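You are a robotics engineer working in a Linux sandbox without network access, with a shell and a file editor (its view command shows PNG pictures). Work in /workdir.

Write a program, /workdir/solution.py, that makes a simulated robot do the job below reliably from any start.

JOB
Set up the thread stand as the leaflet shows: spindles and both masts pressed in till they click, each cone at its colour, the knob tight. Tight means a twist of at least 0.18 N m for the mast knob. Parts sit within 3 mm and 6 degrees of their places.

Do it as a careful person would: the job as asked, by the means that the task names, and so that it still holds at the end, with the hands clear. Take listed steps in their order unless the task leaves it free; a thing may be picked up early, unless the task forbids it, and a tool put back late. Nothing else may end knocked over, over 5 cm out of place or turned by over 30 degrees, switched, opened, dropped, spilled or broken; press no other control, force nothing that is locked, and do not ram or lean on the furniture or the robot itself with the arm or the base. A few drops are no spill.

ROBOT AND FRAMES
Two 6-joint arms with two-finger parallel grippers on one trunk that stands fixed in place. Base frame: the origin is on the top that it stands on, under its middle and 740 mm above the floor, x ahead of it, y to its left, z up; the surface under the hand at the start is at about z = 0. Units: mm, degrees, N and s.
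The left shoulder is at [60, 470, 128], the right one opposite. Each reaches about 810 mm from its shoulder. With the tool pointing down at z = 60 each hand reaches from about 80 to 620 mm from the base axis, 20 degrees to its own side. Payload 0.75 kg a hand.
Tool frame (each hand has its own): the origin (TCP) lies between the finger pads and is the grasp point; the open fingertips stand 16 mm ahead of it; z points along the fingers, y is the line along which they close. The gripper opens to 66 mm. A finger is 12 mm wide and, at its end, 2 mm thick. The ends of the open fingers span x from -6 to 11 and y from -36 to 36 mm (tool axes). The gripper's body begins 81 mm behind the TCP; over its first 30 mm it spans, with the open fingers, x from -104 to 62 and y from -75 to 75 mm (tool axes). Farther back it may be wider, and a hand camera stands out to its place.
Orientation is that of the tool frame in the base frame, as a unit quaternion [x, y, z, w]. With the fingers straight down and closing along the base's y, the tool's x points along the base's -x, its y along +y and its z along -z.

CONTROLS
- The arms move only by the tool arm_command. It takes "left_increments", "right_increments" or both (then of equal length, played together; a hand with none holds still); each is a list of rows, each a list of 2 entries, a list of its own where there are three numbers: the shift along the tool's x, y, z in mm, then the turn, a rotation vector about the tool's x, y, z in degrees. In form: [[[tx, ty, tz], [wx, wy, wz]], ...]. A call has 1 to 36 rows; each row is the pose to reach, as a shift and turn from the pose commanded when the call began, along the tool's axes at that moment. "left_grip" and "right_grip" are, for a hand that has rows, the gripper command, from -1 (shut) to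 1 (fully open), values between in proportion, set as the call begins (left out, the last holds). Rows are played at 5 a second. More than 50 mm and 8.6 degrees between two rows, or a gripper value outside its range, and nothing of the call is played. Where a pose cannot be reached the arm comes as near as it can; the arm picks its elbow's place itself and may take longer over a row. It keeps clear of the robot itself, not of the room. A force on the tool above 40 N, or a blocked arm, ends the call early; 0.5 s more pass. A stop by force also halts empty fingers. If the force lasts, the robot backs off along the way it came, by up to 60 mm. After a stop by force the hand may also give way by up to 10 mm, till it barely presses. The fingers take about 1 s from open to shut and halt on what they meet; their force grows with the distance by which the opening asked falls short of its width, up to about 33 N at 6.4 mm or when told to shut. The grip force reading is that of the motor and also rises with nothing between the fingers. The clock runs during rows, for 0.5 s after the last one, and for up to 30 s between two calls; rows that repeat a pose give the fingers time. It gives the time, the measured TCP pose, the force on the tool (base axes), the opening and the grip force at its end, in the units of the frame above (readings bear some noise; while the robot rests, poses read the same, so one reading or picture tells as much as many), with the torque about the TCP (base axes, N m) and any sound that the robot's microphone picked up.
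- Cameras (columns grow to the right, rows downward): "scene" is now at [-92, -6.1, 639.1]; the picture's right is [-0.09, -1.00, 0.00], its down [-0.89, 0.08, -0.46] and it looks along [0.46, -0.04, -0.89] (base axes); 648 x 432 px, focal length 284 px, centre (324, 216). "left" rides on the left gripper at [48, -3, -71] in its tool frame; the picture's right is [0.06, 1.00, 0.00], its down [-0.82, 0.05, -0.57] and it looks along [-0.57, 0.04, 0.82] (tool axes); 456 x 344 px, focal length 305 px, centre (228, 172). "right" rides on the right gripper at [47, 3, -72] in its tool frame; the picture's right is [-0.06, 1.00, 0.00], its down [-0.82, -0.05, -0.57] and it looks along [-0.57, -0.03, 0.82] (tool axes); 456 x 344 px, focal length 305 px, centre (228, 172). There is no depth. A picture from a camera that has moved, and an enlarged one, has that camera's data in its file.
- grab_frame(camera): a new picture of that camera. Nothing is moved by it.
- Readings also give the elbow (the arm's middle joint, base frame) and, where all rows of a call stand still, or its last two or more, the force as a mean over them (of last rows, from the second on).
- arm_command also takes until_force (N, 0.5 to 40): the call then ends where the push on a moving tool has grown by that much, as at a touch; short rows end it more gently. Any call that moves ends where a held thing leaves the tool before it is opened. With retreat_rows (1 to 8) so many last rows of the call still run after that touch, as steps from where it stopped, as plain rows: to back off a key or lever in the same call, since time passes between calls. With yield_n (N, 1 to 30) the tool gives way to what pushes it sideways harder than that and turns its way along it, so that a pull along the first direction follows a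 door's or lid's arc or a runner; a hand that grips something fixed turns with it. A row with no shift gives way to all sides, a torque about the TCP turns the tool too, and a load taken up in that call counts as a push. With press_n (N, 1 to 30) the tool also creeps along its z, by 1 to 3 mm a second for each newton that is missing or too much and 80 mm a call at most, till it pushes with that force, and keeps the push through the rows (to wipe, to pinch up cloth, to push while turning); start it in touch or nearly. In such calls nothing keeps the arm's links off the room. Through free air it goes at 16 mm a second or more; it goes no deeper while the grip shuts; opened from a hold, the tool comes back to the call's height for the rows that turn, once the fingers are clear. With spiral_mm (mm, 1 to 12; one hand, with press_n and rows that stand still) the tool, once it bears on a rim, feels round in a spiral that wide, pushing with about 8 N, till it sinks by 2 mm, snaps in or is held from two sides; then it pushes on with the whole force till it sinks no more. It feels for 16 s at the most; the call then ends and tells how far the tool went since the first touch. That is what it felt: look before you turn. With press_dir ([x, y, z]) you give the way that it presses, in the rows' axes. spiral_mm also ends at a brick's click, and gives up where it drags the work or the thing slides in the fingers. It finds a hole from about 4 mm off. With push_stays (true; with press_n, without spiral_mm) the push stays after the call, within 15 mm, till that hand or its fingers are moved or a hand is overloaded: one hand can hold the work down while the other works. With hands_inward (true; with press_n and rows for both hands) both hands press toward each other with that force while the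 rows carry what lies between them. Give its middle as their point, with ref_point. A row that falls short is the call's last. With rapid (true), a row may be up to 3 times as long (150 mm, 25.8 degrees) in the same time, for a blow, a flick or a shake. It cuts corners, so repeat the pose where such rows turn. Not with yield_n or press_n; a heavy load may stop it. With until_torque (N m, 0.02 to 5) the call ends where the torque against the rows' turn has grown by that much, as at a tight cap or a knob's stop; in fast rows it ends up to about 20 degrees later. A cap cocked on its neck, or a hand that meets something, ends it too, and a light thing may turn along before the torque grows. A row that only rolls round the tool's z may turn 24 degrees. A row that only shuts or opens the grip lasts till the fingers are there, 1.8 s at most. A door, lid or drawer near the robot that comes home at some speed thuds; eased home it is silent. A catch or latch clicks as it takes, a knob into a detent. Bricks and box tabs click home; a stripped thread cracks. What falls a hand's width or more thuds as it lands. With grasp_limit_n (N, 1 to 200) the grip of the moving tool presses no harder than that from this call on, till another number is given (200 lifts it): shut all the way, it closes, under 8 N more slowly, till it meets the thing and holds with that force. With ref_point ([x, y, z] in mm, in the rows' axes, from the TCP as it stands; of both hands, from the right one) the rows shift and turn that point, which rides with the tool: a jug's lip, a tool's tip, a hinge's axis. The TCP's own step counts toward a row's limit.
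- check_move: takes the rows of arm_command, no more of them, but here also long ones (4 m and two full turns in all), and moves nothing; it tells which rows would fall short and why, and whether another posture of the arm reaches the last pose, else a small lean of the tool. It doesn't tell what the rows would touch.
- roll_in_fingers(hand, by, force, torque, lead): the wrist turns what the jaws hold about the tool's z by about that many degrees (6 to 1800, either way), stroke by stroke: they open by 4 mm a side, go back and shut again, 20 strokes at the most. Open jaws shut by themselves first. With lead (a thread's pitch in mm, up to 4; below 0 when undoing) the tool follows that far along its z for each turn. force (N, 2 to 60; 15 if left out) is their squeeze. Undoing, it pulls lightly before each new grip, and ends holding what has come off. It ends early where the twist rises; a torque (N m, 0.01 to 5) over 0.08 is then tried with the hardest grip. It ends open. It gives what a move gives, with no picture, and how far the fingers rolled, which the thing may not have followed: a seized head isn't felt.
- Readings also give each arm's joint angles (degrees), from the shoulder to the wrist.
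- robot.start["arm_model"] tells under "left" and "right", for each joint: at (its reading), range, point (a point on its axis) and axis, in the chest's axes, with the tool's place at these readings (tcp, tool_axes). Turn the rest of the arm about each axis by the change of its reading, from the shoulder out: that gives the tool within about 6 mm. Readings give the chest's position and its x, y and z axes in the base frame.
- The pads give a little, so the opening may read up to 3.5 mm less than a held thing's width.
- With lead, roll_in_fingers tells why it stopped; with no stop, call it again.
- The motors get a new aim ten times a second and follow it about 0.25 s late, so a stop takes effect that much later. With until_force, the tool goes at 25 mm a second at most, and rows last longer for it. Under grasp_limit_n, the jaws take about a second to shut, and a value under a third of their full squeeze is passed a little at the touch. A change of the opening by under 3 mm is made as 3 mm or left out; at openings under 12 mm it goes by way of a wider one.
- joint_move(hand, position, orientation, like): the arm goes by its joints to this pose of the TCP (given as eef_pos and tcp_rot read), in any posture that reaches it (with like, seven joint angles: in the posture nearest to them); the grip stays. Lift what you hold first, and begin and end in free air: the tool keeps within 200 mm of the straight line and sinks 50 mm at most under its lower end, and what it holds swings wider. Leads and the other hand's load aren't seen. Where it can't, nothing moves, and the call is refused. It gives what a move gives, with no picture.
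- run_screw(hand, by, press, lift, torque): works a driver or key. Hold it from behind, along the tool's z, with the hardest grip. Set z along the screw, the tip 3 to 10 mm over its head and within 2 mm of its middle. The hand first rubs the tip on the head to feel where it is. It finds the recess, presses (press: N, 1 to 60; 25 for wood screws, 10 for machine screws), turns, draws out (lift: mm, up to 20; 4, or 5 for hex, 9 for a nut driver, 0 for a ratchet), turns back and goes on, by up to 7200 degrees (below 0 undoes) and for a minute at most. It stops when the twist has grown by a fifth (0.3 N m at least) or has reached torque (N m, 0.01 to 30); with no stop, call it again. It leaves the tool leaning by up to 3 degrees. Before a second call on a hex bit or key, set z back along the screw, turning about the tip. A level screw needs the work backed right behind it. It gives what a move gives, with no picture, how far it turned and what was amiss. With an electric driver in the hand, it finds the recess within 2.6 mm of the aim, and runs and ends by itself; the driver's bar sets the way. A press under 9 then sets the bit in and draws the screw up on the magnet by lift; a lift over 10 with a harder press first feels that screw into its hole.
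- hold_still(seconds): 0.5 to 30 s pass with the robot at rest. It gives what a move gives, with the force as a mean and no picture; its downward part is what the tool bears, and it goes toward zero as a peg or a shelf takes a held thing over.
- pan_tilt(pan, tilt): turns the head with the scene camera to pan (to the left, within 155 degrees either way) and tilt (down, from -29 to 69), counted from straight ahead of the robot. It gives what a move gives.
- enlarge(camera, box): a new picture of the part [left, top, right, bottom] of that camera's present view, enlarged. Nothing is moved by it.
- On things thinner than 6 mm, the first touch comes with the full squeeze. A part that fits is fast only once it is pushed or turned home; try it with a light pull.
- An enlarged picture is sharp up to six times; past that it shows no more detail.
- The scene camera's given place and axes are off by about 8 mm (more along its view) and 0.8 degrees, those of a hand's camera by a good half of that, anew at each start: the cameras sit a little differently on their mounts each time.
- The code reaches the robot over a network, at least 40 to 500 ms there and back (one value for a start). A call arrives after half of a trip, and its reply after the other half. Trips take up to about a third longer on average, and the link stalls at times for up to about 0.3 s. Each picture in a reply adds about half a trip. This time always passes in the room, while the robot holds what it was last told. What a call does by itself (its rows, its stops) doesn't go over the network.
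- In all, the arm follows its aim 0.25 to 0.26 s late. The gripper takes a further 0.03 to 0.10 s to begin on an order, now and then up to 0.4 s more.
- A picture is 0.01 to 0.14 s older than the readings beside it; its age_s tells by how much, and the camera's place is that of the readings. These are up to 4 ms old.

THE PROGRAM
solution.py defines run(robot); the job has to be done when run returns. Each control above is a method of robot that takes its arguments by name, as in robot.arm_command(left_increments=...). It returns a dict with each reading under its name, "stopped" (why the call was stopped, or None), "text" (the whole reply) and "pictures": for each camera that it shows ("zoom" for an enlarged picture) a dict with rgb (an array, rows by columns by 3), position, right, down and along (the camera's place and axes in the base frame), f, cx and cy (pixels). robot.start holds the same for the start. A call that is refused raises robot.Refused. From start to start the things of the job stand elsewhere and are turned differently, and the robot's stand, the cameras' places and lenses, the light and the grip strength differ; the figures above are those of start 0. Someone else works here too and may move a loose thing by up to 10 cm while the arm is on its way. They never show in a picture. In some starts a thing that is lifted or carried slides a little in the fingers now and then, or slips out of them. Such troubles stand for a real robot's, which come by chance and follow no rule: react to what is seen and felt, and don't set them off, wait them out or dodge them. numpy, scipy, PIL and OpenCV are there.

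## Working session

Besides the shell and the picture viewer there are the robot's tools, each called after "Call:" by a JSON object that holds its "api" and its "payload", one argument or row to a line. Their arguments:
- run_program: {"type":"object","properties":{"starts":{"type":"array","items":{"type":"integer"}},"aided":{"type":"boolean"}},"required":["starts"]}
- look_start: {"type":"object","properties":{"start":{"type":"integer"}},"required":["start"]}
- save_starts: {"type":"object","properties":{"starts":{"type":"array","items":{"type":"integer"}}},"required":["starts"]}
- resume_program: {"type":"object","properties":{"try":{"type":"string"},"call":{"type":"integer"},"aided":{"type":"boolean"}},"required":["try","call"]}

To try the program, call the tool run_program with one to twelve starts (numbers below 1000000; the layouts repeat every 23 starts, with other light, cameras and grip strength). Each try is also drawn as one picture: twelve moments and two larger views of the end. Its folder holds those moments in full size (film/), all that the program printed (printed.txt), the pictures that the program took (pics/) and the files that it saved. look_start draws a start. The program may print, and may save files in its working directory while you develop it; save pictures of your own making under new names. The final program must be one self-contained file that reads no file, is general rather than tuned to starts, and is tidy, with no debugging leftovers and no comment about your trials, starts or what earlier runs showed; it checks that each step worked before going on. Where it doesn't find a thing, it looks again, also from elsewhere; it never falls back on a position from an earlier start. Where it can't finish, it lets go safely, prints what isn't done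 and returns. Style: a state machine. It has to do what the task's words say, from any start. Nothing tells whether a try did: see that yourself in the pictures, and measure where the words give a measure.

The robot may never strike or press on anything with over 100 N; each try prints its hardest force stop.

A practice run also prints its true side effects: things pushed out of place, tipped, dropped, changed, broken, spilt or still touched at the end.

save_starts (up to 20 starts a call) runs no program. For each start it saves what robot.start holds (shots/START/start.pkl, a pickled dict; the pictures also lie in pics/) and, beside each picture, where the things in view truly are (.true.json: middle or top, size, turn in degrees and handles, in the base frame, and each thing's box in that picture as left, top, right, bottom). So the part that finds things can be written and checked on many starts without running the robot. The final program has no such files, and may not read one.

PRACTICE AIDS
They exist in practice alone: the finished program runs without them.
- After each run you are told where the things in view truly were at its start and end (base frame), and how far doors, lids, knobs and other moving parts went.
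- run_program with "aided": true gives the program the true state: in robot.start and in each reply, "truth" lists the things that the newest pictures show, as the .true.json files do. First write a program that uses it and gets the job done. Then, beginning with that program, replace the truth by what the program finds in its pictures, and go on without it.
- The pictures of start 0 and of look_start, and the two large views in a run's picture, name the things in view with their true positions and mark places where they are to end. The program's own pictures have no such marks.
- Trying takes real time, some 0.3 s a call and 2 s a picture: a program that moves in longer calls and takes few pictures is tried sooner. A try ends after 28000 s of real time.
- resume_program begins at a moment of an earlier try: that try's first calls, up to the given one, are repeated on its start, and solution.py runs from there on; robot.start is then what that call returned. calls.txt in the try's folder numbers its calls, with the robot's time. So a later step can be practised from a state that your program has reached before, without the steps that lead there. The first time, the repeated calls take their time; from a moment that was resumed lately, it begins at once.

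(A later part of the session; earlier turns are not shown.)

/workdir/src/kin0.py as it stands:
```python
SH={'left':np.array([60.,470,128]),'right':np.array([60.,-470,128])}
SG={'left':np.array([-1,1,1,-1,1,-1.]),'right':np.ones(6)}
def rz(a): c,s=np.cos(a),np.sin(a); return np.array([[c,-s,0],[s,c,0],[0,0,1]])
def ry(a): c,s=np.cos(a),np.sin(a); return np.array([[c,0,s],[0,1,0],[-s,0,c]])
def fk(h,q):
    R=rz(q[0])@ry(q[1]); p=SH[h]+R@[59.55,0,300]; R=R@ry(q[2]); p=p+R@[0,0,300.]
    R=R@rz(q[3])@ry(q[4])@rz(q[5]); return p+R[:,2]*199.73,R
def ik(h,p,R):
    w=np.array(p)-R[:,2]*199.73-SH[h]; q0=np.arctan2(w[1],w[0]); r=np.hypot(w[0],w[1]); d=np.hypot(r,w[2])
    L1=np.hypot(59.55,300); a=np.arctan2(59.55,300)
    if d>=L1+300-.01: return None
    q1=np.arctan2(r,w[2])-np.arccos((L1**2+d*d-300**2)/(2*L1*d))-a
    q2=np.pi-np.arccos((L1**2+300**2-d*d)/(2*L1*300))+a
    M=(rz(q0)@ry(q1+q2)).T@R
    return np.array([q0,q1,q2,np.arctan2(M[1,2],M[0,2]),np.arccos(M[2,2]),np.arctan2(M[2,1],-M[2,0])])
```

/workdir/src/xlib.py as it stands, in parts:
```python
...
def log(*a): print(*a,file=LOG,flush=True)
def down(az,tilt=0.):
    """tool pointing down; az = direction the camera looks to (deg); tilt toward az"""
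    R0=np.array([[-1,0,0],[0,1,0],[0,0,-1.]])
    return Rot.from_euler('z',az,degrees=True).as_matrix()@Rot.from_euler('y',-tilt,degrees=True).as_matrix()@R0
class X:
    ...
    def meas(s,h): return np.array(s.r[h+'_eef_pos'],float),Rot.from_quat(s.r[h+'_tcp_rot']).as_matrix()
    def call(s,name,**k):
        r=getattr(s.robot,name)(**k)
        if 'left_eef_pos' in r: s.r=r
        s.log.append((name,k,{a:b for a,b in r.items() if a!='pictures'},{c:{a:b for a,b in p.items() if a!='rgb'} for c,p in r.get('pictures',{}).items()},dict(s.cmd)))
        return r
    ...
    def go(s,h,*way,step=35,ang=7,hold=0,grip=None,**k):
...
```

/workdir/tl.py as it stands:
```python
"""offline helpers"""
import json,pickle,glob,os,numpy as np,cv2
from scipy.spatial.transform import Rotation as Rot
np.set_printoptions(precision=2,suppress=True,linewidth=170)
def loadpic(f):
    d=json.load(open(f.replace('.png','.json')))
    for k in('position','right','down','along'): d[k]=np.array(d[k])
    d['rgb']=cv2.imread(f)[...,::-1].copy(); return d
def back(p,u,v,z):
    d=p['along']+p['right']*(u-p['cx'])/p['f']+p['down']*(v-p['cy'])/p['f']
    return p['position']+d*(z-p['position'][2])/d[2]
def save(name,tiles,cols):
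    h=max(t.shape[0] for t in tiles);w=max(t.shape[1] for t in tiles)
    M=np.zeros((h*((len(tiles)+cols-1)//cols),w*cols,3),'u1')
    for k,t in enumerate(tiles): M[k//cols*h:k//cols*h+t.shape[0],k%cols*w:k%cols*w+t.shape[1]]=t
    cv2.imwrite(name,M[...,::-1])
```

```bash
cd /workdir; cat > src/v0.py <<'E'
import numpy as np, cv2
from scipy.spatial.transform import Rotation as Rot
def turn(v): return cv2.Rodrigues(np.asarray(v,float))[0]
def rz(a): c,s=np.cos(a),np.sin(a); return np.array([[c,-s,0],[s,c,0],[0,0,1]])
BRIGHT=np.ones(3)/3; DARK=-BRIGHT; ANY=np.zeros(3); GREY=np.array([1,-2,1.]); RED=np.array([1,-1,0.])
class View:
    def __init__(s,p):
        s.rgb=p['rgb']; s.pos=np.array(p['position'],float)
        u,_,vt=np.linalg.svd(np.array([p['right'],p['down'],p['along']],float)); s.R=(u@vt).T
        s.f=p['f']; s.c=np.array([p['cx'],p['cy']]); s.size=np.array(s.rgb.shape[1::-1]); s.b={}; s.hidden=None
    def soft(s,sig):
        if sig not in s.b: s.b[sig]=np.log(cv2.GaussianBlur(s.rgb.astype('f4'),(0,0),sig)+30)
        return s.b[sig]
    def px(s,C): return C[...,:2]/np.maximum(C[...,2:],1)*s.f+s.c
    def sample(s,uv,sig):
        m=(uv-.5).astype('f4').reshape(len(uv),-1,2)
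        return cv2.remap(s.soft(sig),m,None,cv2.INTER_LINEAR,borderMode=cv2.BORDER_REPLICATE).reshape(uv.shape[:-1]+(3,))
class Edges:
    def __init__(s): s.parts=[]
    def add(s,P,T,O,w,vis=True,tag=0):
        n=len(P); s.parts.append([np.broadcast_to(a,(n,3)) for a in(P,T,O,w)]+[np.broadcast_to(vis,n),np.full(n,tag)])
    def line(s,a,b,O,w,n,vis=True,tag=0):
        a,b=np.array(a,float),np.array(b,float); t=(np.arange(n)[:,None]+.7)/(n+.4); s.add(a+(b-a)*t,(b-a)/np.linalg.norm(b-a),O,w,vis,tag)
    def ring(s,c,r,w,n,vis=None,tag=0):
        a=np.arange(n)*2*np.pi/n; O=np.c_[np.cos(a),np.sin(a),0*a]; P=np.array(c)+r*O
        s.add(P,np.c_[-O[:,1],O[:,0],0*a],O,w,True if vis is None else vis(P,O),tag)
    def done(s):
        s.P,s.T,s.O,s.w,s.vis,s.tag=(np.concatenate(a) for a in zip(*s.parts)); return s
def normals(v,e,R,t):
    C=e.P@R.T+t; uv=v.px(C); T=v.px(C+e.T@R.T*.1)-uv; O=v.px(C+e.O@R.T*.1)-uv
    n=np.c_[T[:,1],-T[:,0]]; n/=np.linalg.norm(n,axis=1,keepdims=True)+1e-9; n*=np.where((n*O).sum(1)<0,-1,1)[:,None]
    ok=e.vis&(C[:,2]>20)&((uv>3)&(uv<v.size-3)).all(1)
    if v.hidden is not None:
        i=np.clip(uv,0,v.size-1).astype(int); ok&=~v.hidden[i[:,1],i[:,0]]
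    return uv,n,ok
def strength(d,w):
    return np.where(w.any(-1),(d*w).sum(-1),np.linalg.norm(d,axis=-1)*.58)
def search(v,uv,n,w,reach):
    step=1. if reach<=6 else 2. if reach<=16 else 3.
    k=int(np.ceil(reach/step))+2; t=np.arange(-k,k+1)*step
    tang=np.c_[-n[:,1],n[:,0]]
    g=uv[:,None,None]+n[:,None,None]*t[None,:,None,None]+tang[:,None,None]*(np.array([-1.5,0,1.5])*step)[None,None,:,None]
    prof=v.sample(g,.7*step).mean(2)
    s=strength(prof[:,:-2]-prof[:,2:],w[:,None]); t=t[1:-1]
    mid=s[:,1:-1]; peak=(mid>=s[:,:-2])&(mid>s[:,2:])&(mid>0)
    j=np.argmax(np.where(peak,np.sqrt(np.abs(mid))*np.exp(-.5*(t[1:-1]/reach)**2),-1),1); i=np.arange(len(uv))
    a,b,c=s[i,j],s[i,j+1],s[i,j+2]
    off=t[j+1]+step*np.clip(.5*(a-c)/np.minimum(a-2*b+c,-1e-9),-.5,.5)
    return off,np.where(peak[i,j],b,0)
def fit(shots,x0,sigma,reaches,weak=.03):
    """shots: (view, place(x)->(R,t) object to camera, shape(eye,x)->Edges)"""
    x=np.array(x0,float); sigma=np.array(sigma,float); mean=x.copy()
    for reach in reaches:
        obs=[];seen=0;es=[]
        for v,place,shape in shots:
            R,t=place(x); e=shape(-R.T@t); uv,n,ok=normals(v,e,R,t)
            if not ok.any(): continue
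            off,s=search(v,uv[ok],n[ok],e.w[ok],reach); g=s>weak; seen+=ok.sum()
            obs.append((v,place,e.P[ok][g],n[ok][g],(uv[ok]+n[ok]*off[:,None])[g],np.minimum(s[g]/(4*weak),1),e.tag[ok][g]))
        if not obs: return x,0,None,None
        def res(x):
            out=[]
            for v,place,P,n,q,_,_ in obs:
                R,t=place(x); out.append(((v.px(P@R.T+t)-q)*n).sum(1))
            return np.concatenate(out)
        w0=np.concatenate([o[5] for o in obs]); r=res(x)
        J=np.stack([(res(x+d*1e-3)-r)/1e-3 for d in np.diag(sigma)],1); z=(x-mean)/sigma; dz=0*z
        for sc in(reach/2,reach/3,reach/4,reach/5):
            sc=max(sc,.5); w=w0/(1+((r+J@dz)/sc)**2)**2/(2*sc)**2
            H=J.T@(J*w[:,None])+np.eye(len(x)); dz=-np.linalg.solve(H,J.T@(w*r)+z)
        x=x+dz*sigma; r=r+J@dz
    return x,(np.abs(r)<1.2).sum()/seen,np.sqrt(np.diag(np.linalg.inv(H)))*sigma,(obs,r)
def draw(v,e,R,t,img=None,col=(255,0,0),k=1):
    img=cv2.resize(v.rgb,None,fx=k,fy=k,interpolation=cv2.INTER_CUBIC) if img is None else img
    uv,n,ok=normals(v,e,R,t)
    for p in uv[ok]*k: cv2.circle(img,(int((p[0]-.5)*16),int((p[1]-.5)*16)),12,col,-1,cv2.LINE_AA,4)
    return img
E
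cat > t_base.py <<'E'
from tl import *
exec(open('src/v0.py').read())
G=dict(u1=60,u2=145,rd=29,hd=24,hp=12,rh=4.2,so=14,si=9,hs=39,v0=-55,v1=42,L=185,t0=-33,t1=-47,tw=20)
def base(eye,G=G):
    e=Edges(); g=type('g',(),G)
    for u in(-g.u2,-g.u1,g.u1,g.u2):
        e.ring([u,0,g.hd],g.rd,BRIGHT,28,tag=1)
        e.ring([u,0,g.hd-.5],g.rh,DARK,10,vis=lambda P,O:((eye-P)*O).sum(1)>-.2*np.linalg.norm(eye-P,axis=1),tag=2)
        c=np.array([[u-g.tw,g.t0,g.hp],[u+g.tw,g.t0,g.hp],[u+g.tw,g.t1,g.hp],[u-g.tw,g.t1,g.hp]])
        for i,O in enumerate(([0,1,0],[1,0,0],[0,-1,0],[-1,0,0])):
            e.line(c[i],c[(i+1)%4],O,ANY,(8,3)[i%2],vis=(i!=0 or eye[1]<g.t0+.25*eye[2]),tag=3)
    c=np.array([[-g.L,g.v1],[g.L,g.v1],[g.L,g.v0],[-g.L,g.v0]])
    for i,O in enumerate(([0,1,0],[1,0,0],[0,-1,0],[-1,0,0])):
        front=(eye[:2]-c[i])@O[:2]>0
        e.line([*c[i],g.hp],[*c[(i+1)%4],g.hp],O,BRIGHT,(40,12)[i%2],vis=not front,tag=4)
        k=c/np.abs(c)*g.so
        e.line([*k[i],g.hs],[*k[(i+1)%4],g.hs],O,BRIGHT,5,tag=5)
        k=c/np.abs(c)*g.si
        e.line([*k[i],g.hs],[*k[(i+1)%4],g.hs],O,DARK,4,tag=6)
    return e.done()
def campose(v,x):  # x: rot(3, world), shift(3)
    return turn(x[:3])@v.R,v.pos+x[3:6]
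def placer(v,bp):
    B=rz(bp[2]);b=np.array([bp[0],bp[1],0])
    def place(x):
        R,p=campose(v,x); return R.T@B,R.T@(b-p)
    return place
def coarse(v,place,shape,rng=36):
    best=(-1,None)
    for roll in np.radians([-4,-2,0,2,4]):
        x=np.r_[v.R[:,2]*roll,0,0,0]; R,t=place(x); e=shape(-R.T@t); uv,n,ok=normals(v,e,R,t)
        uv,n,w=uv[ok],n[ok],e.w[ok]
        g=np.arange(-rng,rng+1,3.); S=np.stack(np.meshgrid(g,g),-1).reshape(-1,2)
        q=uv[None]+S[:,None]
        sc=np.clip(strength(v.sample(q-2.5*n,2.1)-v.sample(q+2.5*n,2.1),w),-.05,.15).mean(1); i=sc.argmax()
        if sc[i]>best[0]: best=(sc[i],x+np.r_[v.R@[S[i,1]/v.f,-S[i,0]/v.f,0],0,0,0])
    return best[1]
def fingers(v):
    m=cv2.GaussianBlur(v.rgb.max(-1),(0,0),1.5)<60
    n,l=cv2.connectedComponents(m.astype('u1')); keep=np.isin(l,[a for a in set(l[-1])|set(l[200:,0])|set(l[200:,-1]) if a])
    return cv2.dilate(keep.astype('u1'),np.ones((11,11)))>0
if __name__=='__main__':
  out={};tiles=[]
  for s,bp in((0,(294,-5,-90)),(23,(294,-5,-90)),(12,(323,-30,-85)),(3,(294,-5,-90))):
    a=np.radians(bp[2]); bp=(*(np.array(bp[:2])+rz(a)[:2,:2]@[0,6.5]),a)
    for f in sorted(glob.glob(f'runs/006_start{s}/pics/*t.png'))[2:]:
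        v=View(loadpic(f)); v.hidden=fingers(v); pl=placer(v,bp)
        x=coarse(v,pl,base)
        x,q,sd,_=fit([(v,pl,base)],x,[.1]*3+[30]*3,[12,8,5,3,2,2])
        out[f]=(x,q,bp)
        if s==0: print(f[-13:],np.degrees(x[:3]),x[3:],round(q,2),np.degrees(sd[:3]),sd[3:])
        if s==0 and len(tiles)<6:
            R,t=pl(x); tiles.append(draw(v,base(-R.T@t),R,t))
    print(s,np.sort([o[1] for k,o in out.items() if f'start{s}/' in k])[::4])
  pickle.dump(out,open('pnp.pkl','wb')); save('view/a.png',tiles,3)
E
python3 t_base.py | sed -n '1,12p;21,28p;41,50p'
```

```text
007_right.png [-1.71  4.06  2.21] [24.61  2.38 13.39] 0.79 [0.39 0.63 0.16] [3.48 2.65 2.01]
009_right.png [-1.75  2.14  2.64] [ 9.05 -2.04  7.11] 0.65 [0.26 0.29 0.14] [0.87 1.19 0.81]
012_right.png [1.06 0.82 2.21] [  9.29 -15.42 -13.8 ] 0.68 [0.28 0.63 0.12] [3.48 1.22 1.72]
014_right.png [-0.77  3.24  2.64] [ 9.15 -3.45  4.89] 0.49 [0.45 0.43 0.15] [1.5  1.59 0.61]
016_right.png [-2.88  0.81  1.87] [6.64 6.62 1.19] 0.66 [0.29 0.54 0.14] [2.42 1.6  1.52]
019_right.png [-1.51  4.25  2.8 ] [21.1  -6.78  1.71] 0.63 [0.18 0.45 0.09] [1.95 0.66 1.05]
021_right.png [-1.29  0.04  2.58] [ 1.88 -0.37  3.23] 0.6 [0.16 0.59 0.08] [2.32 0.91 1.07]
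024_right.png [ 0.28 -0.28  2.34] [ 4.14 -7.42 -6.39] 0.56 [0.15 0.37 0.08] [1.22 0.36 0.75]
026_right.png [0.69 0.71 2.5 ] [  8.21 -11.59  -7.33] 0.57 [0.2  0.52 0.09] [2.25 0.71 1.12]
029_right.png [-1.07  3.5   2.59] [16.46  1.1   7.32] 0.62 [0.28 0.37 0.12] [1.53 1.46 0.89]
031_right.png [-1.47  3.94  2.01] [17.81 -0.45  7.87] 0.63 [0.39 0.67 0.1 ] [3.75 2.29 0.67]
034_right.png [-1.29 -1.12  2.52] [ 2.6  -7.92  3.94] 0.59 [0.21 0.48 0.09] [2.01 0.79 1.03]
/060_left.png [ 3.4  -1.58  0.81] [1.44 1.37 2.82] 0.7 [0.18 0.43 0.1 ] [2.29 1.04 1.18]
/062_left.png [3.76 0.06 0.43] [16.04 -5.09 -0.35] 0.57 [0.34 0.46 0.16] [1.73 1.46 0.93]
/065_left.png [ 3.11 -2.86 -0.33] [ 2.94 -0.31  1.04] 0.55 [0.18 0.55 0.06] [2.13 0.77 0.6 ]
/067_left.png [ 1.66 -0.95 -0.5 ] [14.36  2.31 -6.2 ] 0.62 [0.32 0.5  0.15] [1.97 1.49 1.47]
/069_left.png [ 3.5   1.52 -0.65] [16.17  0.2   3.94] 0.61 [0.17 0.53 0.08] [2.17 0.52 1.18]
/072_left.png [4.04 2.99 0.49] [21.17 -2.12 -1.67] 0.59 [0.26 0.34 0.15] [1.45 1.28 1.13]
/074_left.png [ 4.21 -2.81 -0.27] [ 3.08 -3.92 -2.53] 0.56 [0.85 1.48 0.16] [6.52 3.87 0.96]
/077_left.png [ 0.19 -1.31  0.65] [  9.22   8.43 -10.14] 0.64 [0.34 0.54 0.17] [2.53 1.42 1.64]
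0 [0.46 0.56 0.58 0.59 0.6  0.62 0.63 0.64 0.66 0.68]
23 [0.49 0.55 0.56 0.59 0.61 0.63 0.65 0.67 0.69 0.71]
12 [0.49 0.55 0.58 0.59 0.6  0.63 0.64 0.66 0.69 0.71]
3 [0.53 0.54 0.55 0.58 0.6  0.62 0.63 0.65 0.66 0.7 ]
```

```bash
cd /workdir; cat > t_geo.py <<'E'
from t_base import *
out=pickle.load(open('pnp.pkl','rb'))
V={}
for f in out:
    v=View(loadpic(f)); v.hidden=fingers(v); V[f]=v
keys=[k for k in G if k not in('hs','u2')]
for it in range(5):
    H=np.zeros((len(keys),)*2);b=np.zeros(len(keys));st={}
    for f,(x,q,bp) in out.items():
        v=V[f];pl=placer(v,bp)
        x,q,sd,_=fit([(v,pl,base)],x,[.1]*3+[30]*3,[5,3,3] if it<3 else [3,2]); out[f]=(x,q,bp)
        R,t=pl(x);eye=-R.T@t;e=base(eye);uv,n,ok=normals(v,e,R,t)
        off,s=search(v,uv,n,e.w,4 if it<3 else 2);ok&=s>.04
        Jg=np.stack([((v.px(base(eye,{**G,k:G[k]+.01}).P@R.T+t)-uv)*n).sum(1)/.01 for k in keys],1)[ok]
        Jp=[]
        for d in np.eye(6)*1e-4:
            R2,t2=pl(x+d);Jp.append(((v.px(e.P@R2.T+t2)-uv)*n).sum(1)/1e-4)
        Jp=np.stack(Jp,1)[ok];r=off[ok];w=np.sqrt(np.minimum(s[ok]/.12,1))/(1+(r/(1.5 if it<3 else .7))**2)
        A=np.c_[Jg,r]*w[:,None];Q,_=np.linalg.qr(Jp*w[:,None]);A-=Q@(Q.T@A)
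        H+=A[:,:-1].T@A[:,:-1];b+=A[:,:-1].T@A[:,-1]
        for tg in range(1,7): st.setdefault(tg,[]).extend(off[ok&(e.tag==tg)])
    d=np.linalg.solve(H+np.eye(len(keys)),b)
    for k,dd in zip(keys,d): G[k]=float(G[k]+dd)
    print({k:round(a,2) for k,a in G.items()},np.mean([o[1] for o in out.values()]))
    print({k:(len(a),round(np.median(a),2).item(),round(np.median(np.abs(a)),2).item()) for k,a in st.items()})
pickle.dump(out,open('pnp2.pkl','wb'))
tiles=[]
for f in list(out)[:4]:
    v=V[f];R,t=placer(v,out[f][2])(out[f][0]);tiles.append(draw(v,base(-R.T@t),R,t,k=1.5)[:400])
save('view/a.png',tiles,2)
E
python3 t_geo.py
```

```text
{'u1': 60.0, 'u2': 145, 'rd': 28.36, 'hd': 23.46, 'hp': 11.46, 'rh': 3.7, 'so': 14.16, 'si': 8.13, 'hs': 39, 'v0': -52.35, 'v1': 43.88, 'L': 184.43, 't0': -33.48, 't1': -47.65, 'tw': 19.66} 0.6223635249334173
{1: (12465, -0.9, 1.07), 2: (3006, -0.52, 0.77), 3: (8928, -0.03, 0.17), 4: (6870, 0.06, 0.58), 5: (2781, 0.08, 0.37), 6: (2193, -1.54, 1.55)}
{'u1': 59.99, 'u2': 145, 'rd': 28.1, 'hd': 23.3, 'hp': 11.35, 'rh': 3.61, 'so': 14.2, 'si': 7.88, 'hs': 39, 'v0': -51.56, 'v1': 44.51, 'L': 184.32, 't0': -33.89, 't1': -48.14, 'tw': 19.62} 0.8949945742801999
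{1: (12795, -0.31, 0.41), 2: (3078, -0.13, 0.28), 3: (9337, 0.02, 0.24), 4: (8314, 0.03, 0.21), 5: (2771, 0.04, 0.23), 6: (2263, -0.5, 0.57)}
{'u1': 59.99, 'u2': 145, 'rd': 28.05, 'hd': 23.31, 'hp': 11.37, 'rh': 3.63, 'so': 14.21, 'si': 7.84, 'hs': 39, 'v0': -51.46, 'v1': 44.63, 'L': 184.33, 't0': -34.0, 't1': -48.28, 'tw': 19.62} 0.9617921115931655
{1: (12817, -0.04, 0.18), 2: (3073, -0.03, 0.22), 3: (9335, -0.02, 0.16), 4: (8311, 0.0, 0.1), 5: (2764, 0.03, 0.2), 6: (2263, -0.12, 0.33)}
{'u1': 59.99, 'u2': 145, 'rd': 28.04, 'hd': 23.25, 'hp': 11.33, 'rh': 3.63, 'so': 14.2, 'si': 7.86, 'hs': 39, 'v0': -51.47, 'v1': 44.64, 'L': 184.28, 't0': -34.04, 't1': -48.3, 'tw': 19.62} 0.9639633647677034
{1: (12651, 0.0, 0.17), 2: (3071, -0.03, 0.22), 3: (9332, -0.03, 0.14), 4: (8222, -0.0, 0.1), 5: (2704, 0.01, 0.19), 6: (2152, -0.03, 0.32)}
{'u1': 59.99, 'u2': 145, 'rd': 28.03, 'hd': 23.22, 'hp': 11.31, 'rh': 3.64, 'so': 14.2, 'si': 7.87, 'hs': 39, 'v0': -51.49, 'v1': 44.63, 'L': 184.25, 't0': -34.05, 't1': -48.32, 'tw': 19.62} 0.9636710880810199
{1: (12645, 0.01, 0.17), 2: (3074, -0.03, 0.22), 3: (9332, -0.03, 0.14), 4: (8221, -0.0, 0.1), 5: (2702, 0.02, 0.18), 6: (2144, -0.04, 0.32)}
```

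View /workdir/view/a.png

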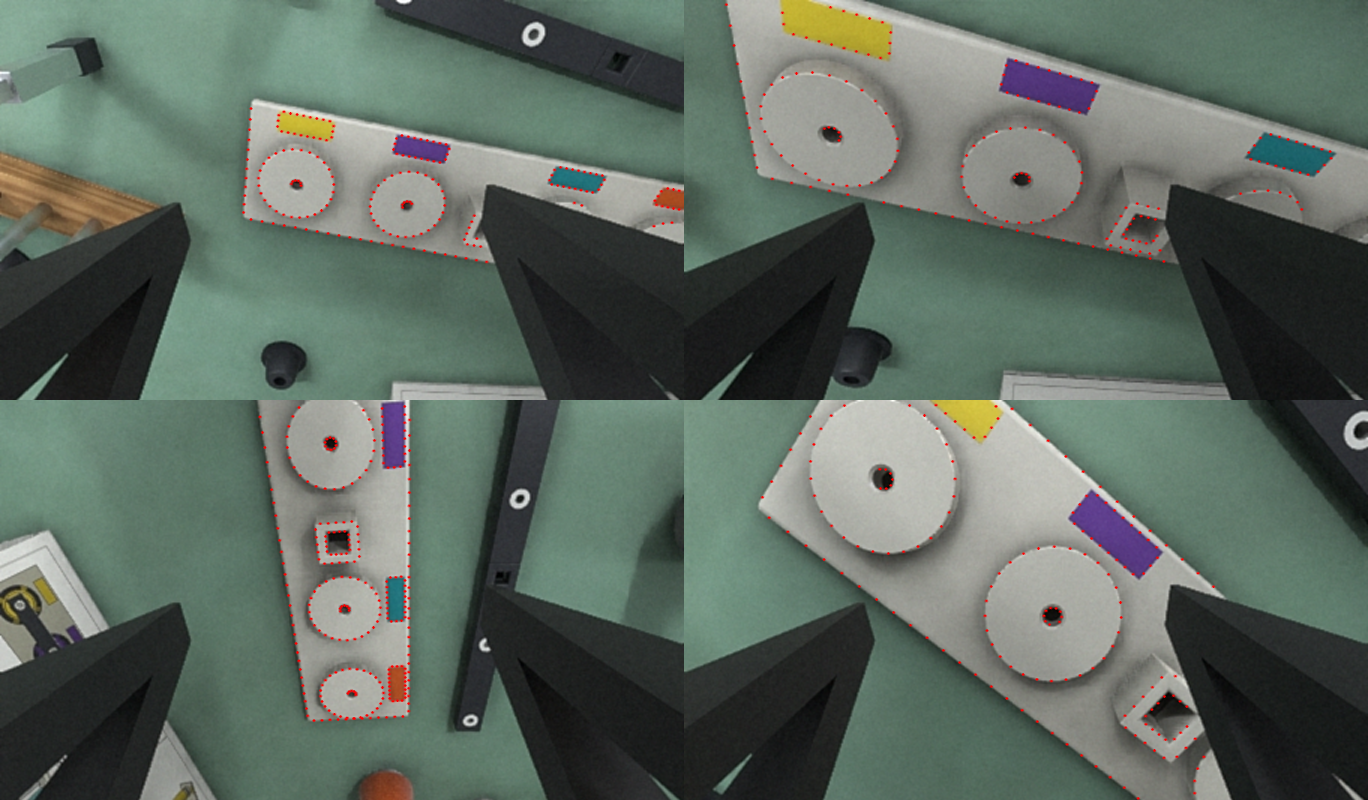

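```bash
cd /workdir
sed -i 's/^G=dict.*/G=dict(u1=60,u2=145,rd=28.03,hd=23.2,hp=11.3,rh=3.64,so=14.2,si=7.87,hs=39,v0=-51.5,v1=44.6,L=184.25,t0=-34.05,t1=-48.3,tw=19.62)/' t_base.py
cat > t_cal.py <<'E'
from t_base import *
from scipy.optimize import least_squares
exec(open('src/kin0.py').read())
out=pickle.load(open('pnp2.pkl','rb'))
def chain(h,q):
    """joint origins and axes"""
    R0=rz(q[0]);R1=R0@ry(q[1]);e=SH[h]+R1@[59.55,0,300];R2=R1@ry(q[2]);w=e+R2@[0,0,300.]
    R3=R2@rz(q[3]);R4=R3@ry(q[4]);R5=R4@rz(q[5])
    return [SH[h],SH[h],e,e,w,w],[R0[:,2],R1[:,1],R2[:,1],R3[:,2],R4[:,1],R5[:,2]],(R1,R2,R5)
def grav(h,q):
    o,a,(R1,R2,R5)=chain(h,q)
    ms=[(.8,o[1]+R1@[20,0,220.],1),(.75,o[2]+R2@[0,0,160.],2),(.75,o[4]+R5@[-5,0,80.],5)]
    return np.array([sum(m*np.cross((p-o[j])/1000,[0,0,-9.81])@a[j] for m,p,k in ms if k>=j) for j in range(6)])
D={}
for s in(0,23,12,3):
    am,log=pickle.load(open(f'runs/006_start{s}/log.pkl','rb'))
    fs=sorted(f for f in out if f'start{s}/' in f);i=0;last=None;prev={}
    for n,k,r,pics,cmd in log:
        if n=='arm_command': before=last;last=r
        if n=='grab_frame':
            f=fs[i];i+=1;h=k['camera'];v=View(loadpic(f));x,q,bp=out[f]
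            assert np.allclose(v.pos,pics[h]['position'])
            p=np.array(last[h+'_eef_pos']);R=Rot.from_quat(last[h+'_tcp_rot']).as_matrix()
            Rc,pc=campose(v,x)
            D.setdefault((s,h),[]).append(dict(p=p,R=R,vR=v.R,vp=v.pos,Rc=Rc,pc=pc,bp=bp,qc=ik(h,*cmd[h]),q0=np.radians(np.delete(before[h+'_joint angles'],2))*SG[h],ql=np.radians(np.delete(last[h+'_joint angles'],2))*SG[h]))
for (s,h),L in D.items():
    Rm=Rot.from_matrix([d['R'].T@d['vR'] for d in L]).mean().as_matrix();pm=np.mean([d['R'].T@(d['vp']-d['p']) for d in L],0)
    for d in L:
        R=d['vR']@Rm.T;d['q']=ik(h,d['vp']-R@pm,R);d['Rm']=Rm;d['pm']=pm;d['g']=grav(h,d['q'])
pickle.dump(D,open('cal.pkl','wb'))
def model(h,L,x,extra):
    res=[]
    for d in L:
        dq=np.radians(x[:6]+extra(d,x[15:]))
        p,R=fk(h,d['q']+dq);Rc=R@turn(np.radians(x[6:9]))@d['Rm'];pc=p+R@(d['pm']+x[9:12])
        B=rz(np.radians(x[14]));b=np.array([*d['bp'][:2],0])
        Ro=B@d['Rc'];po=B@(d['pc']-b)+b+[x[12],x[13],0]
        a=Rot.from_matrix(Ro@Rc.T).as_rotvec()
        look=Rc[:,2]*(pc[2]/-Rc[2,2]*.7)
        res.append(np.r_[np.degrees(a),(po-pc+np.cross(a,look))])
    return np.array(res)
if __name__=='__main__':
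  for name,n,extra in(('offs',0,lambda d,e:0),('flex',4,lambda d,e:np.r_[0,e*d['g'][1:5],0]),('flex+play',10,lambda d,e:np.r_[0,e[:4]*d['g'][1:5],0]+e[4:]*np.sign(d['qc']-d['q']))):
    print(name)
    for (s,h),L in D.items():
        sg=np.r_[[3]*6,[.5]*3,[4]*3,1,1,.5,[3]*n]
        f=lambda x:np.r_[(model(h,L,x,extra)/[.15,.15,.15,.5,.5,.5]).ravel(),x/sg]
        x=least_squares(f,np.zeros(15+n),loss='soft_l1').x;r=model(h,L,x,extra)
        print(s,h[0],'rms',r.std(0),'q',x[:6],'cam',x[6:12].round(1),x[15:])
E
python3 t_cal.py
```

```text
offs
0 r rms [0.09 0.11 0.03 0.21 0.23 0.46] q [-0.13  0.06 -0.34 -1.2   1.17 -2.25] cam [-0.4  0.  -0.1  6.1  1.4 -0.5] []
0 l rms [0.1  0.15 0.06 0.39 0.21 0.35] q [-0.52  0.14  0.01  3.81  1.7  -1.02] cam [ 0.4 -0.3 -0.  -0.8 -0.3  0.5] []
23 r rms [0.1  0.15 0.05 0.2  0.19 0.36] q [-0.05 -0.04 -0.31 -1.31  1.31 -1.73] cam [-0.1 -0.6 -0.  -0.3 -0.3  0.4] []
23 l rms [0.09 0.13 0.06 0.36 0.36 0.44] q [-0.48  0.14  0.07  3.82  1.67 -0.49] cam [-0.  -0.2 -0.  -1.2  0.9  1.9] []
12 r rms [0.14 0.16 0.13 0.64 0.65 0.66] q [ 1.24  0.69 -0.34 -4.19 -0.5   1.36] cam [ 0.2 -0.6  0.   1.9  0.5 -4.5] []
12 l rms [0.09 0.14 0.04 0.2  0.15 0.52] q [ 1.43 -0.17  0.03 -1.99  1.6  -0.12] cam [ 0.4 -0.3  0.  -4.  -2.1  2.2] []
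3 r rms [0.09 0.11 0.07 0.36 0.26 0.42] q [-1.03  0.25 -0.61  1.24  1.81 -1.37] cam [-0.2 -0.4 -0.   0.9  0.9 -0.3] []
3 l rms [0.14 0.11 0.05 0.37 0.29 0.39] q [-0.56  0.19 -0.11  1.5  -0.43  0.49] cam [-0.  -0.4 -0.  -3.5  1.9  5.9] []
flex
0 r rms [0.11 0.11 0.03 0.18 0.25 0.41] q [-0.07  0.65 -1.06 -1.2   1.21 -2.32] cam [-0.4  0.  -0.1  6.   1.3 -0.9] [-0.05  0.12 -0.53  0.06]
0 l rms [0.09 0.16 0.06 0.34 0.2  0.28] q [-0.58  0.91 -0.52  3.8   1.64 -0.84] cam [ 0.4 -0.3 -0.  -0.9 -0.2 -0.9] [-0.05  0.05 -0.89  0.24]
23 r rms [0.11 0.15 0.05 0.18 0.22 0.33] q [-0.01  0.38 -1.   -1.3   1.3  -1.79] cam [-0.1 -0.6 -0.  -0.4 -0.3 -0.1] [-0.04  0.14 -0.1  -0.04]
23 l rms [0.08 0.14 0.06 0.27 0.34 0.35] q [-0.51  0.59  0.28  3.82  1.78 -0.43] cam [-0.  -0.2 -0.  -1.2  0.8  1.9] [-0.04 -0.16  0.22  1.27]
12 r rms [0.16 0.13 0.12 0.62 0.59 0.72] q [ 1.3   0.97 -1.86 -4.18 -0.66  1.3 ] cam [ 0.2 -0.6  0.   2.   0.3 -5.8] [-0.01  0.41 -1.64  0.37]
12 l rms [0.1  0.14 0.04 0.22 0.18 0.48] q [ 1.43  0.3   0.26 -1.99  1.62 -0.05] cam [ 0.4 -0.3  0.  -4.  -2.   1.6] [-0.04 -0.13 -0.5   0.26]
3 r rms [0.09 0.12 0.07 0.34 0.29 0.41] q [-1.03  0.36 -0.66  1.25  1.82 -1.39] cam [-0.2 -0.4 -0.   0.9  0.9 -0.4] [-0.01 -0.    0.06  0.43]
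3 l rms [0.14 0.12 0.05 0.35 0.27 0.39] q [-0.55  0.39  0.63  1.51 -0.43  0.56] cam [-0.  -0.4 -0.  -3.5  1.9  5.7] [-0.02 -0.25 -0.35  0.49]
flex+play
0 r rms [0.12 0.12 0.03 0.16 0.28 0.34] q [-0.07  0.66 -0.38 -0.6   1.18 -2.34] cam [-0.4  0.  -0.1  6.   1.3 -1.1] [-0.05 -0.08 -0.47  0.14  0.01 -0.02 -0.02 -0.6  -0.01  0.  ]
0 l rms [0.1  0.16 0.06 0.34 0.21 0.2 ] q [-0.59  0.9  -0.73  3.82  1.63 -0.8 ] cam [ 0.4 -0.3 -0.  -1.  -0.1 -1.1] [-0.05  0.11 -0.81  0.14  0.01 -0.03 -0.02  0.01 -0.   -0.02]
23 r rms [0.11 0.15 0.05 0.18 0.22 0.33] q [-0.01  0.4  -1.01 -0.65  1.29 -1.78] cam [-0.1 -0.6 -0.  -0.4 -0.3 -0.2] [-0.04  0.15 -0.01 -0.05 -0.01 -0.   -0.   -0.65 -0.   -0.01]
23 l rms [0.07 0.14 0.06 0.3  0.32 0.32] q [-0.52  0.5   0.31  3.81  1.81 -0.45] cam [-0.  -0.2 -0.  -1.3  0.8  2.1] [-0.02 -0.18  0.29  1.    0.   -0.03  0.   -0.02 -0.02 -0.  ]
12 r rms [0.15 0.14 0.11 0.59 0.44 0.63] q [ 1.29  0.92 -2.39 -2.12 -0.78  1.53] cam [ 0.2 -0.6  0.   1.8  0.5 -6.5] [-0.01  0.63 -0.95  0.28 -0.08 -0.   -0.03 -2.12 -0.01 -0.02]
12 l rms [0.09 0.13 0.04 0.19 0.17 0.48] q [ 1.43  0.3   0.12 -1.97  1.62 -0.03] cam [ 0.4 -0.2  0.  -4.  -2.   1.6] [-0.03 -0.11 -0.51  0.12 -0.    0.01  0.03 -0.02  0.03  0.01]
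3 r rms [0.08 0.12 0.07 0.32 0.3  0.38] q [-1.02  0.36 -1.72  0.61  1.84 -1.38] cam [-0.2 -0.4 -0.   0.9  0.9 -0.4] [-0.01  0.3   0.1  -0.04 -0.01 -0.02 -0.02  0.61  0.01 -0.02]
3 l rms [0.14 0.11 0.06 0.32 0.23 0.37] q [-0.56  0.46  1.36  1.53 -0.46  0.55] cam [-0.  -0.4 -0.  -3.4  2.   5.5] [-0.02 -0.47 -0.42  0.83  0.02  0.01 -0.01  0.    0.02  0.  ]
```

```bash
cd /workdir
cat > t_fric.py <<'E'
from t_cal import *
for (s,h),L in D.items():
    print(s,h)
    E=np.degrees([d['qc']-d['q'] for d in L]);M=np.degrees([d['q']-d['q0'] for d in L]);g=np.array([d['g'] for d in L])
    if s==0 and h=='right':
        for e,m,gg in zip(E,M,g): print(e,m.round(0),gg[1:3].round(1))
    o=[]
    for j in range(6):
        ok=np.abs(M[:,j])>2
        if ok.sum()<4: continue
        sg=np.sign(M[ok,j]);A=np.c_[sg,g[ok,j],sg*np.abs(g[ok,j])] if j in(1,2) else np.c_[sg,sg*0+1]
        c=np.linalg.lstsq(A,E[ok,j],rcond=None)[0];o.append(f'{j}:{c.round(2)} {np.std(E[ok,j]-A@c):.2f}')
    print('  ',' | '.join(o))
E
python3 t_fric.py
```

```text
0 right
[-0.45 -0.95 -0.6   0.53  0.47 -0.23] [14. -3.  4. -0. -0. 47.] [4.7 3.4]
[-0.01  0.51  0.36  0.43 -0.24 -0.39] [  2.   7.  16. -11. -32.   1.] [5.4 3.3]
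[-0.39  0.56 -0.68  0.64  0.46 -0.41] [-10.  16. -52.  11.  43. -84.] [6.9 3.2]
[-0.34  0.16  0.79  0.54 -0.32 -0.16] [-4.  9. 16.  6. -7. 43.] [7.6 3.2]
[-0.11 -1.64 -0.54  0.39  0.15 -0.  ] [14. -7. -6. -6. -2. 31.] [7.1 3.4]
[-0.33 -1.71  0.43  0.25 -0.21 -0.65] [-18. -16.  31.   0. -16. -96.] [5.7 3.4]
[-0.02  0.52 -0.37  0.56  0.03  0.15] [ 15.  11. -15.  -0.   3. 115.] [6.7 3.4]
[-0.25  0.54 -0.29  0.38 -0.28 -0.33] [  -7.    5.   -1.    0.   -4. -104.] [7.2 3.4]
[-0.08 -1.92 -0.37  0.44  0.26  0.33] [ 2. -1. -9. -0. 13. 25.] [7.1 3.4]
[-0.09 -1.71  0.15  0.48 -0.01  0.04] [ 5. -5. 11. -0. -6. 92.] [6.6 3.4]
[-0.13  0.15  0.42  0.12 -0.18 -0.35] [-11.   7. -22.   4.  30. -67.] [7.  3.2]
[-0.18 -1.85  0.24  0.48 -0.11 -0.41] [  2.  -0.  11.  -4. -26. -54.] [7.2 3.4]
[-0.1  -1.45  0.02  0.48 -0.14  0.14] [  7. -18.  24.   0.  -6. 108.] [5.5 3.4]
[-0.07  0.54  0.57  0.48 -0.57  0.18] [-3.  3.  4. -0. -8. 11.] [5.8 3.3]
[-0.13 -0.75 -0.63  0.29  0.5  -0.3 ] [ -11.   -0.   -2.    0.    3. -131.] [5.8 3.4]
[-0.01  0.97 -0.8   0.31  0.33 -0.59] [  2.   7. -12.  -0.   4.  -6.] [6.5 3.4]
[ 0.08  0.48 -0.26  0.3   0.11 -0.29] [  3.   9. -11.   0.   2.  -3.] [7.3 3.4]
[-0.42 -1.59 -0.56  0.43  0.55 -0.1 ] [ 0. -2. -3. -0.  7. 16.] [7.1 3.4]
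[-0.18 -1.4   0.13  0.34  0.37  0.12] [  3. -18.  16.   0.   1.  41.] [5.4 3.4]
[-0.35 -0.63 -0.46  0.28  0.45 -0.39] [ -9.  -8.   7.   0.  -0. -27.] [4.6 3.4]
   0:[ 0.07 -0.18] 0.13 | 1:[ 0.13 -0.08  0.13] 0.24 | 2:[-0.67 -0.04  0.28] 0.38 | 3:[0.   0.43] 0.16 | 4:[0.22 0.03] 0.21 | 5:[ 0.23 -0.18] 0.14
0 left
   0:[0.08 0.  ] 0.11 | 1:[-0.51 -0.11  0.22] 0.25 | 2:[-5.31  0.11  1.61] 0.47 | 3:[ 0.06 -0.16] 0.14 | 4:[ 0.07 -0.22] 0.23 | 5:[0.09 0.04] 0.15
23 right
   0:[ 0.13 -0.09] 0.10 | 1:[ 0.8  -0.11  0.05] 0.15 | 2:[ 1.63  0.03 -0.4 ] 0.24 | 3:[0.1  0.29] 0.18 | 4:[ 0.19 -0.02] 0.25 | 5:[ 0.26 -0.09] 0.15
23 left
   0:[ 0.06 -0.04] 0.12 | 1:[ 0.46 -0.06  0.08] 0.19 | 2:[ 4.71  0.   -1.32] 0.24 | 3:[ 0.13 -0.18] 0.09 | 4:[ 0.16 -0.12] 0.23 | 5:[ 0.16 -0.03] 0.15
12 right
   0:[ 0.09 -0.18] 0.13 | 1:[ 0.3  -0.11  0.11] 0.24 | 2:[-4.13  0.03  1.33] 0.42 | 3:[0.22 0.44] 0.14 | 4:[ 0.17 -0.03] 0.23 | 5:[ 0.24 -0.2 ] 0.17
12 left
   0:[0.05 0.  ] 0.14 | 1:[-0.12 -0.02  0.15] 0.31 | 2:[-1.99 -0.07  0.73] 0.41 | 3:[0.12 0.03] 0.10 | 4:[0.06 0.07] 0.28 | 5:[0.06 0.01] 0.11
3 right
   0:[ 0.1 -0.2] 0.09 | 1:[ 0.41 -0.13  0.06] 0.50 | 2:[-9.48  0.04  2.84] 0.47 | 3:[0.01 0.59] 0.03 | 4:[-0.12 -0.13] 0.37 | 5:[ 0.24 -0.17] 0.18
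3 left
   0:[ 0.07 -0.13] 0.16 | 1:[ 1.   -0.01 -0.01] 0.31 | 2:[-5.02 -0.06  1.57] 0.45 | 3:[-0.04  0.07] 0.19 | 4:[ 0.21 -0.02] 0.30 | 5:[ 0.18 -0.14] 0.22
```

```bash
cd /workdir; cat src/xlib.py src/kin0.py - > solution.py <<'E'
def run(robot):
    x=X(robot); out=[]
    def jm(h,p,R):
        r=x.call('joint_move',hand=h,position=list(map(float,p)),orientation=Rot.from_matrix(R).as_quat().tolist()); x.cmd[h]=(np.array(p,float),R); log(r['text'])
    jm('left',[300,150,260],down(-20)); jm('right',[300,-200,260],down(20))
    for k,(pl,pr) in enumerate((([330,250,220],[330,-250,220]),([330,100,150],[400,-100,150]),([200,250,150],[150,-250,120]))):
        x.go('left',(pl,down(-40))); x.go('right',(pr,down(40)))
        q0={h:ik(h,*x.cmd[h]) for h in SH}; amp=np.radians([.6,2.2,1.4,.9,.9,.9])
        for s in [.5,1,.75,.5,.25,0,-.25,-.5,-.75,-1,-1,-.75,-.5,-.25,0,.25,.5,.75,1,1,1]:
            kw={}
            for h in SH:
                rows,end=x.rows(h,[fk(h,q0[h]+amp*s)],step=49,ang=8.5); kw[h+'_increments']=rows; x.cmd[h]=end
            x.call('arm_command',**kw)
            out.append((k,s,{h:(q0[h]+amp*s,ik(h,*x.meas(h)),x.r[h+'_wrist_force'],x.r[h+'_moment']) for h in SH}))
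    pickle.dump(out,open('fr.pkl','wb'))
E
```

```text
(no output)
```

Call:
{"api": "run_program", "payload": {
  "starts": [0,5]
}}

```text
start 0: the program ran to its end; ended at 62 s after 71 calls; force stops 0; side effects: none; picture: runs/008_start0/film.png
truly, at the start (base frame, mm): thread stand base middle [294.0, -5.0, 20.0], turned -90.0 degrees; cone holder middle [444.0, -402.0, 16.0], turned 111.0 degrees; overlock cone middle [271.0, 283.0, 48.0], turned -175.0 degrees; cone holder middle [156.0, -182.0, 16.0], turned -148.0 degrees; overlock cone middle [40.0, 164.0, 48.0], turned -158.0 degrees; cone holder middle [509.0, -138.0, 16.0], turned 128.0 degrees; overlock cone middle [347.0, 401.0, 48.0], turned -19.0 degrees; cone holder middle [261.0, -520.0, 16.0], turned 113.0 degrees; overlock cone middle [163.0, 339.0, 48.0], turned -9.0 degrees; thread guide bar middle [175.0, 41.0, 7.0], turned 85.0 degrees; spindle middle [370.0, -265.0, 59.0], turned -100.0 degrees; spindle middle [363.0, -302.0, 59.0], turned -100.0 degrees; spindle middle [356.0, -340.0, 59.0], turned -100.0 degrees; spindle middle [349.0, -377.0, 59.0], turned -100.0 degrees; lower mast middle [342.0, -416.0, 83.0], turned -100.0 degrees; mast extension middle [240.0, -306.0, 58.0], turned -77.0 degrees
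truly, at the end (base frame, mm): thread stand base middle [294.0, -5.0, 20.0], turned -90.0 degrees; cone holder middle [444.0, -402.0, 16.0], turned 111.0 degrees; overlock cone middle [271.0, 283.0, 48.0], turned -175.0 degrees; cone holder middle [156.0, -182.0, 16.0], turned -148.0 degrees; overlock cone middle [40.0, 164.0, 48.0], turned -158.0 degrees; cone holder middle [509.0, -138.0, 16.0], turned 128.0 degrees; cone holder middle [261.0, -520.0, 16.0], turned 113.0 degrees; overlock cone middle [163.0, 339.0, 48.0], turned -9.0 degrees; thread guide bar middle [175.0, 41.0, 7.0], turned 85.0 degrees; spindle middle [370.0, -265.0, 59.0], turned -100.0 degrees; spindle middle [363.0, -302.0, 59.0], turned -100.0 degrees; spindle middle [356.0, -340.0, 59.0], turned -100.0 degrees; spindle middle [349.0, -377.0, 59.0], turned -100.0 degrees; lower mast middle [342.0, -416.0, 83.0], turned -100.0 degrees; mast extension middle [240.0, -306.0, 58.0], turned -77.0 degrees; mast knob middle [168.0, -374.0, 9.0], turned 88.0 degrees

start 5: the program ran to its end; ended at 74 s after 71 calls; force stops 0; side effects: none; picture: runs/008_start5/film.png
truly, at the start (base frame, mm): thread stand base middle [373.0, 34.0, 20.0], turned -96.0 degrees; cone holder middle [158.0, -109.0, 16.0], turned 161.0 degrees; overlock cone middle [414.0, 300.0, 48.0], turned 146.0 degrees; cone holder middle [186.0, -306.0, 16.0], turned -32.0 degrees; overlock cone middle [203.0, 277.0, 48.0], turned 85.0 degrees; cone holder middle [579.0, -158.0, 16.0], turned -119.0 degrees; overlock cone middle [353.0, 442.0, 48.0], turned 8.0 degrees; cone holder middle [161.0, -202.0, 16.0], turned 148.0 degrees; overlock cone middle [184.0, 375.0, 48.0], turned -147.0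 degrees; thread guide bar middle [156.0, 81.0, 7.0], turned -122.0 degrees; spindle middle [393.0, -229.0, 59.0], turned -87.0 degrees; spindle middle [395.0, -267.0, 59.0], turned -87.0 degrees; spindle middle [397.0, -305.0, 59.0], turned -87.0 degrees; spindle middle [399.0, -343.0, 59.0], turned -87.0 degrees; lower mast middle [401.0, -383.0, 83.0], turned -87.0 degrees; mast extension middle [334.0, -301.0, 58.0], turned -53.0 degrees
truly, at the end (base frame, mm): thread stand base middle [373.0, 34.0, 20.0], turned -96.0 degrees; cone holder middle [158.0, -109.0, 16.0], turned 161.0 degrees; overlock cone middle [414.0, 300.0, 48.0], turned 146.0 degrees; cone holder middle [186.0, -306.0, 16.0], turned -32.0 degrees; overlock cone middle [203.0, 277.0, 48.0], turned 85.0 degrees; cone holder middle [579.0, -158.0, 16.0], turned -119.0 degrees; overlock cone middle [353.0, 442.0, 48.0], turned 8.0 degrees; cone holder middle [161.0, -202.0, 16.0], turned 148.0 degrees; overlock cone middle [184.0, 375.0, 48.0], turned -147.0 degrees; thread guide bar middle [156.0, 81.0, 7.0], turned -122.0 degrees; spindle middle [393.0, -229.0, 59.0], turned -87.0 degrees; spindle middle [395.0, -267.0, 59.0], turned -87.0 degrees; spindle middle [397.0, -305.0, 59.0], turned -87.0 degrees; spindle middle [399.0, -343.0, 59.0], turned -87.0 degrees; lower mast middle [401.0, -383.0, 83.0], turned -87.0 degrees; mast extension middle [334.0, -301.0, 58.0], turned -53.0 degrees
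```

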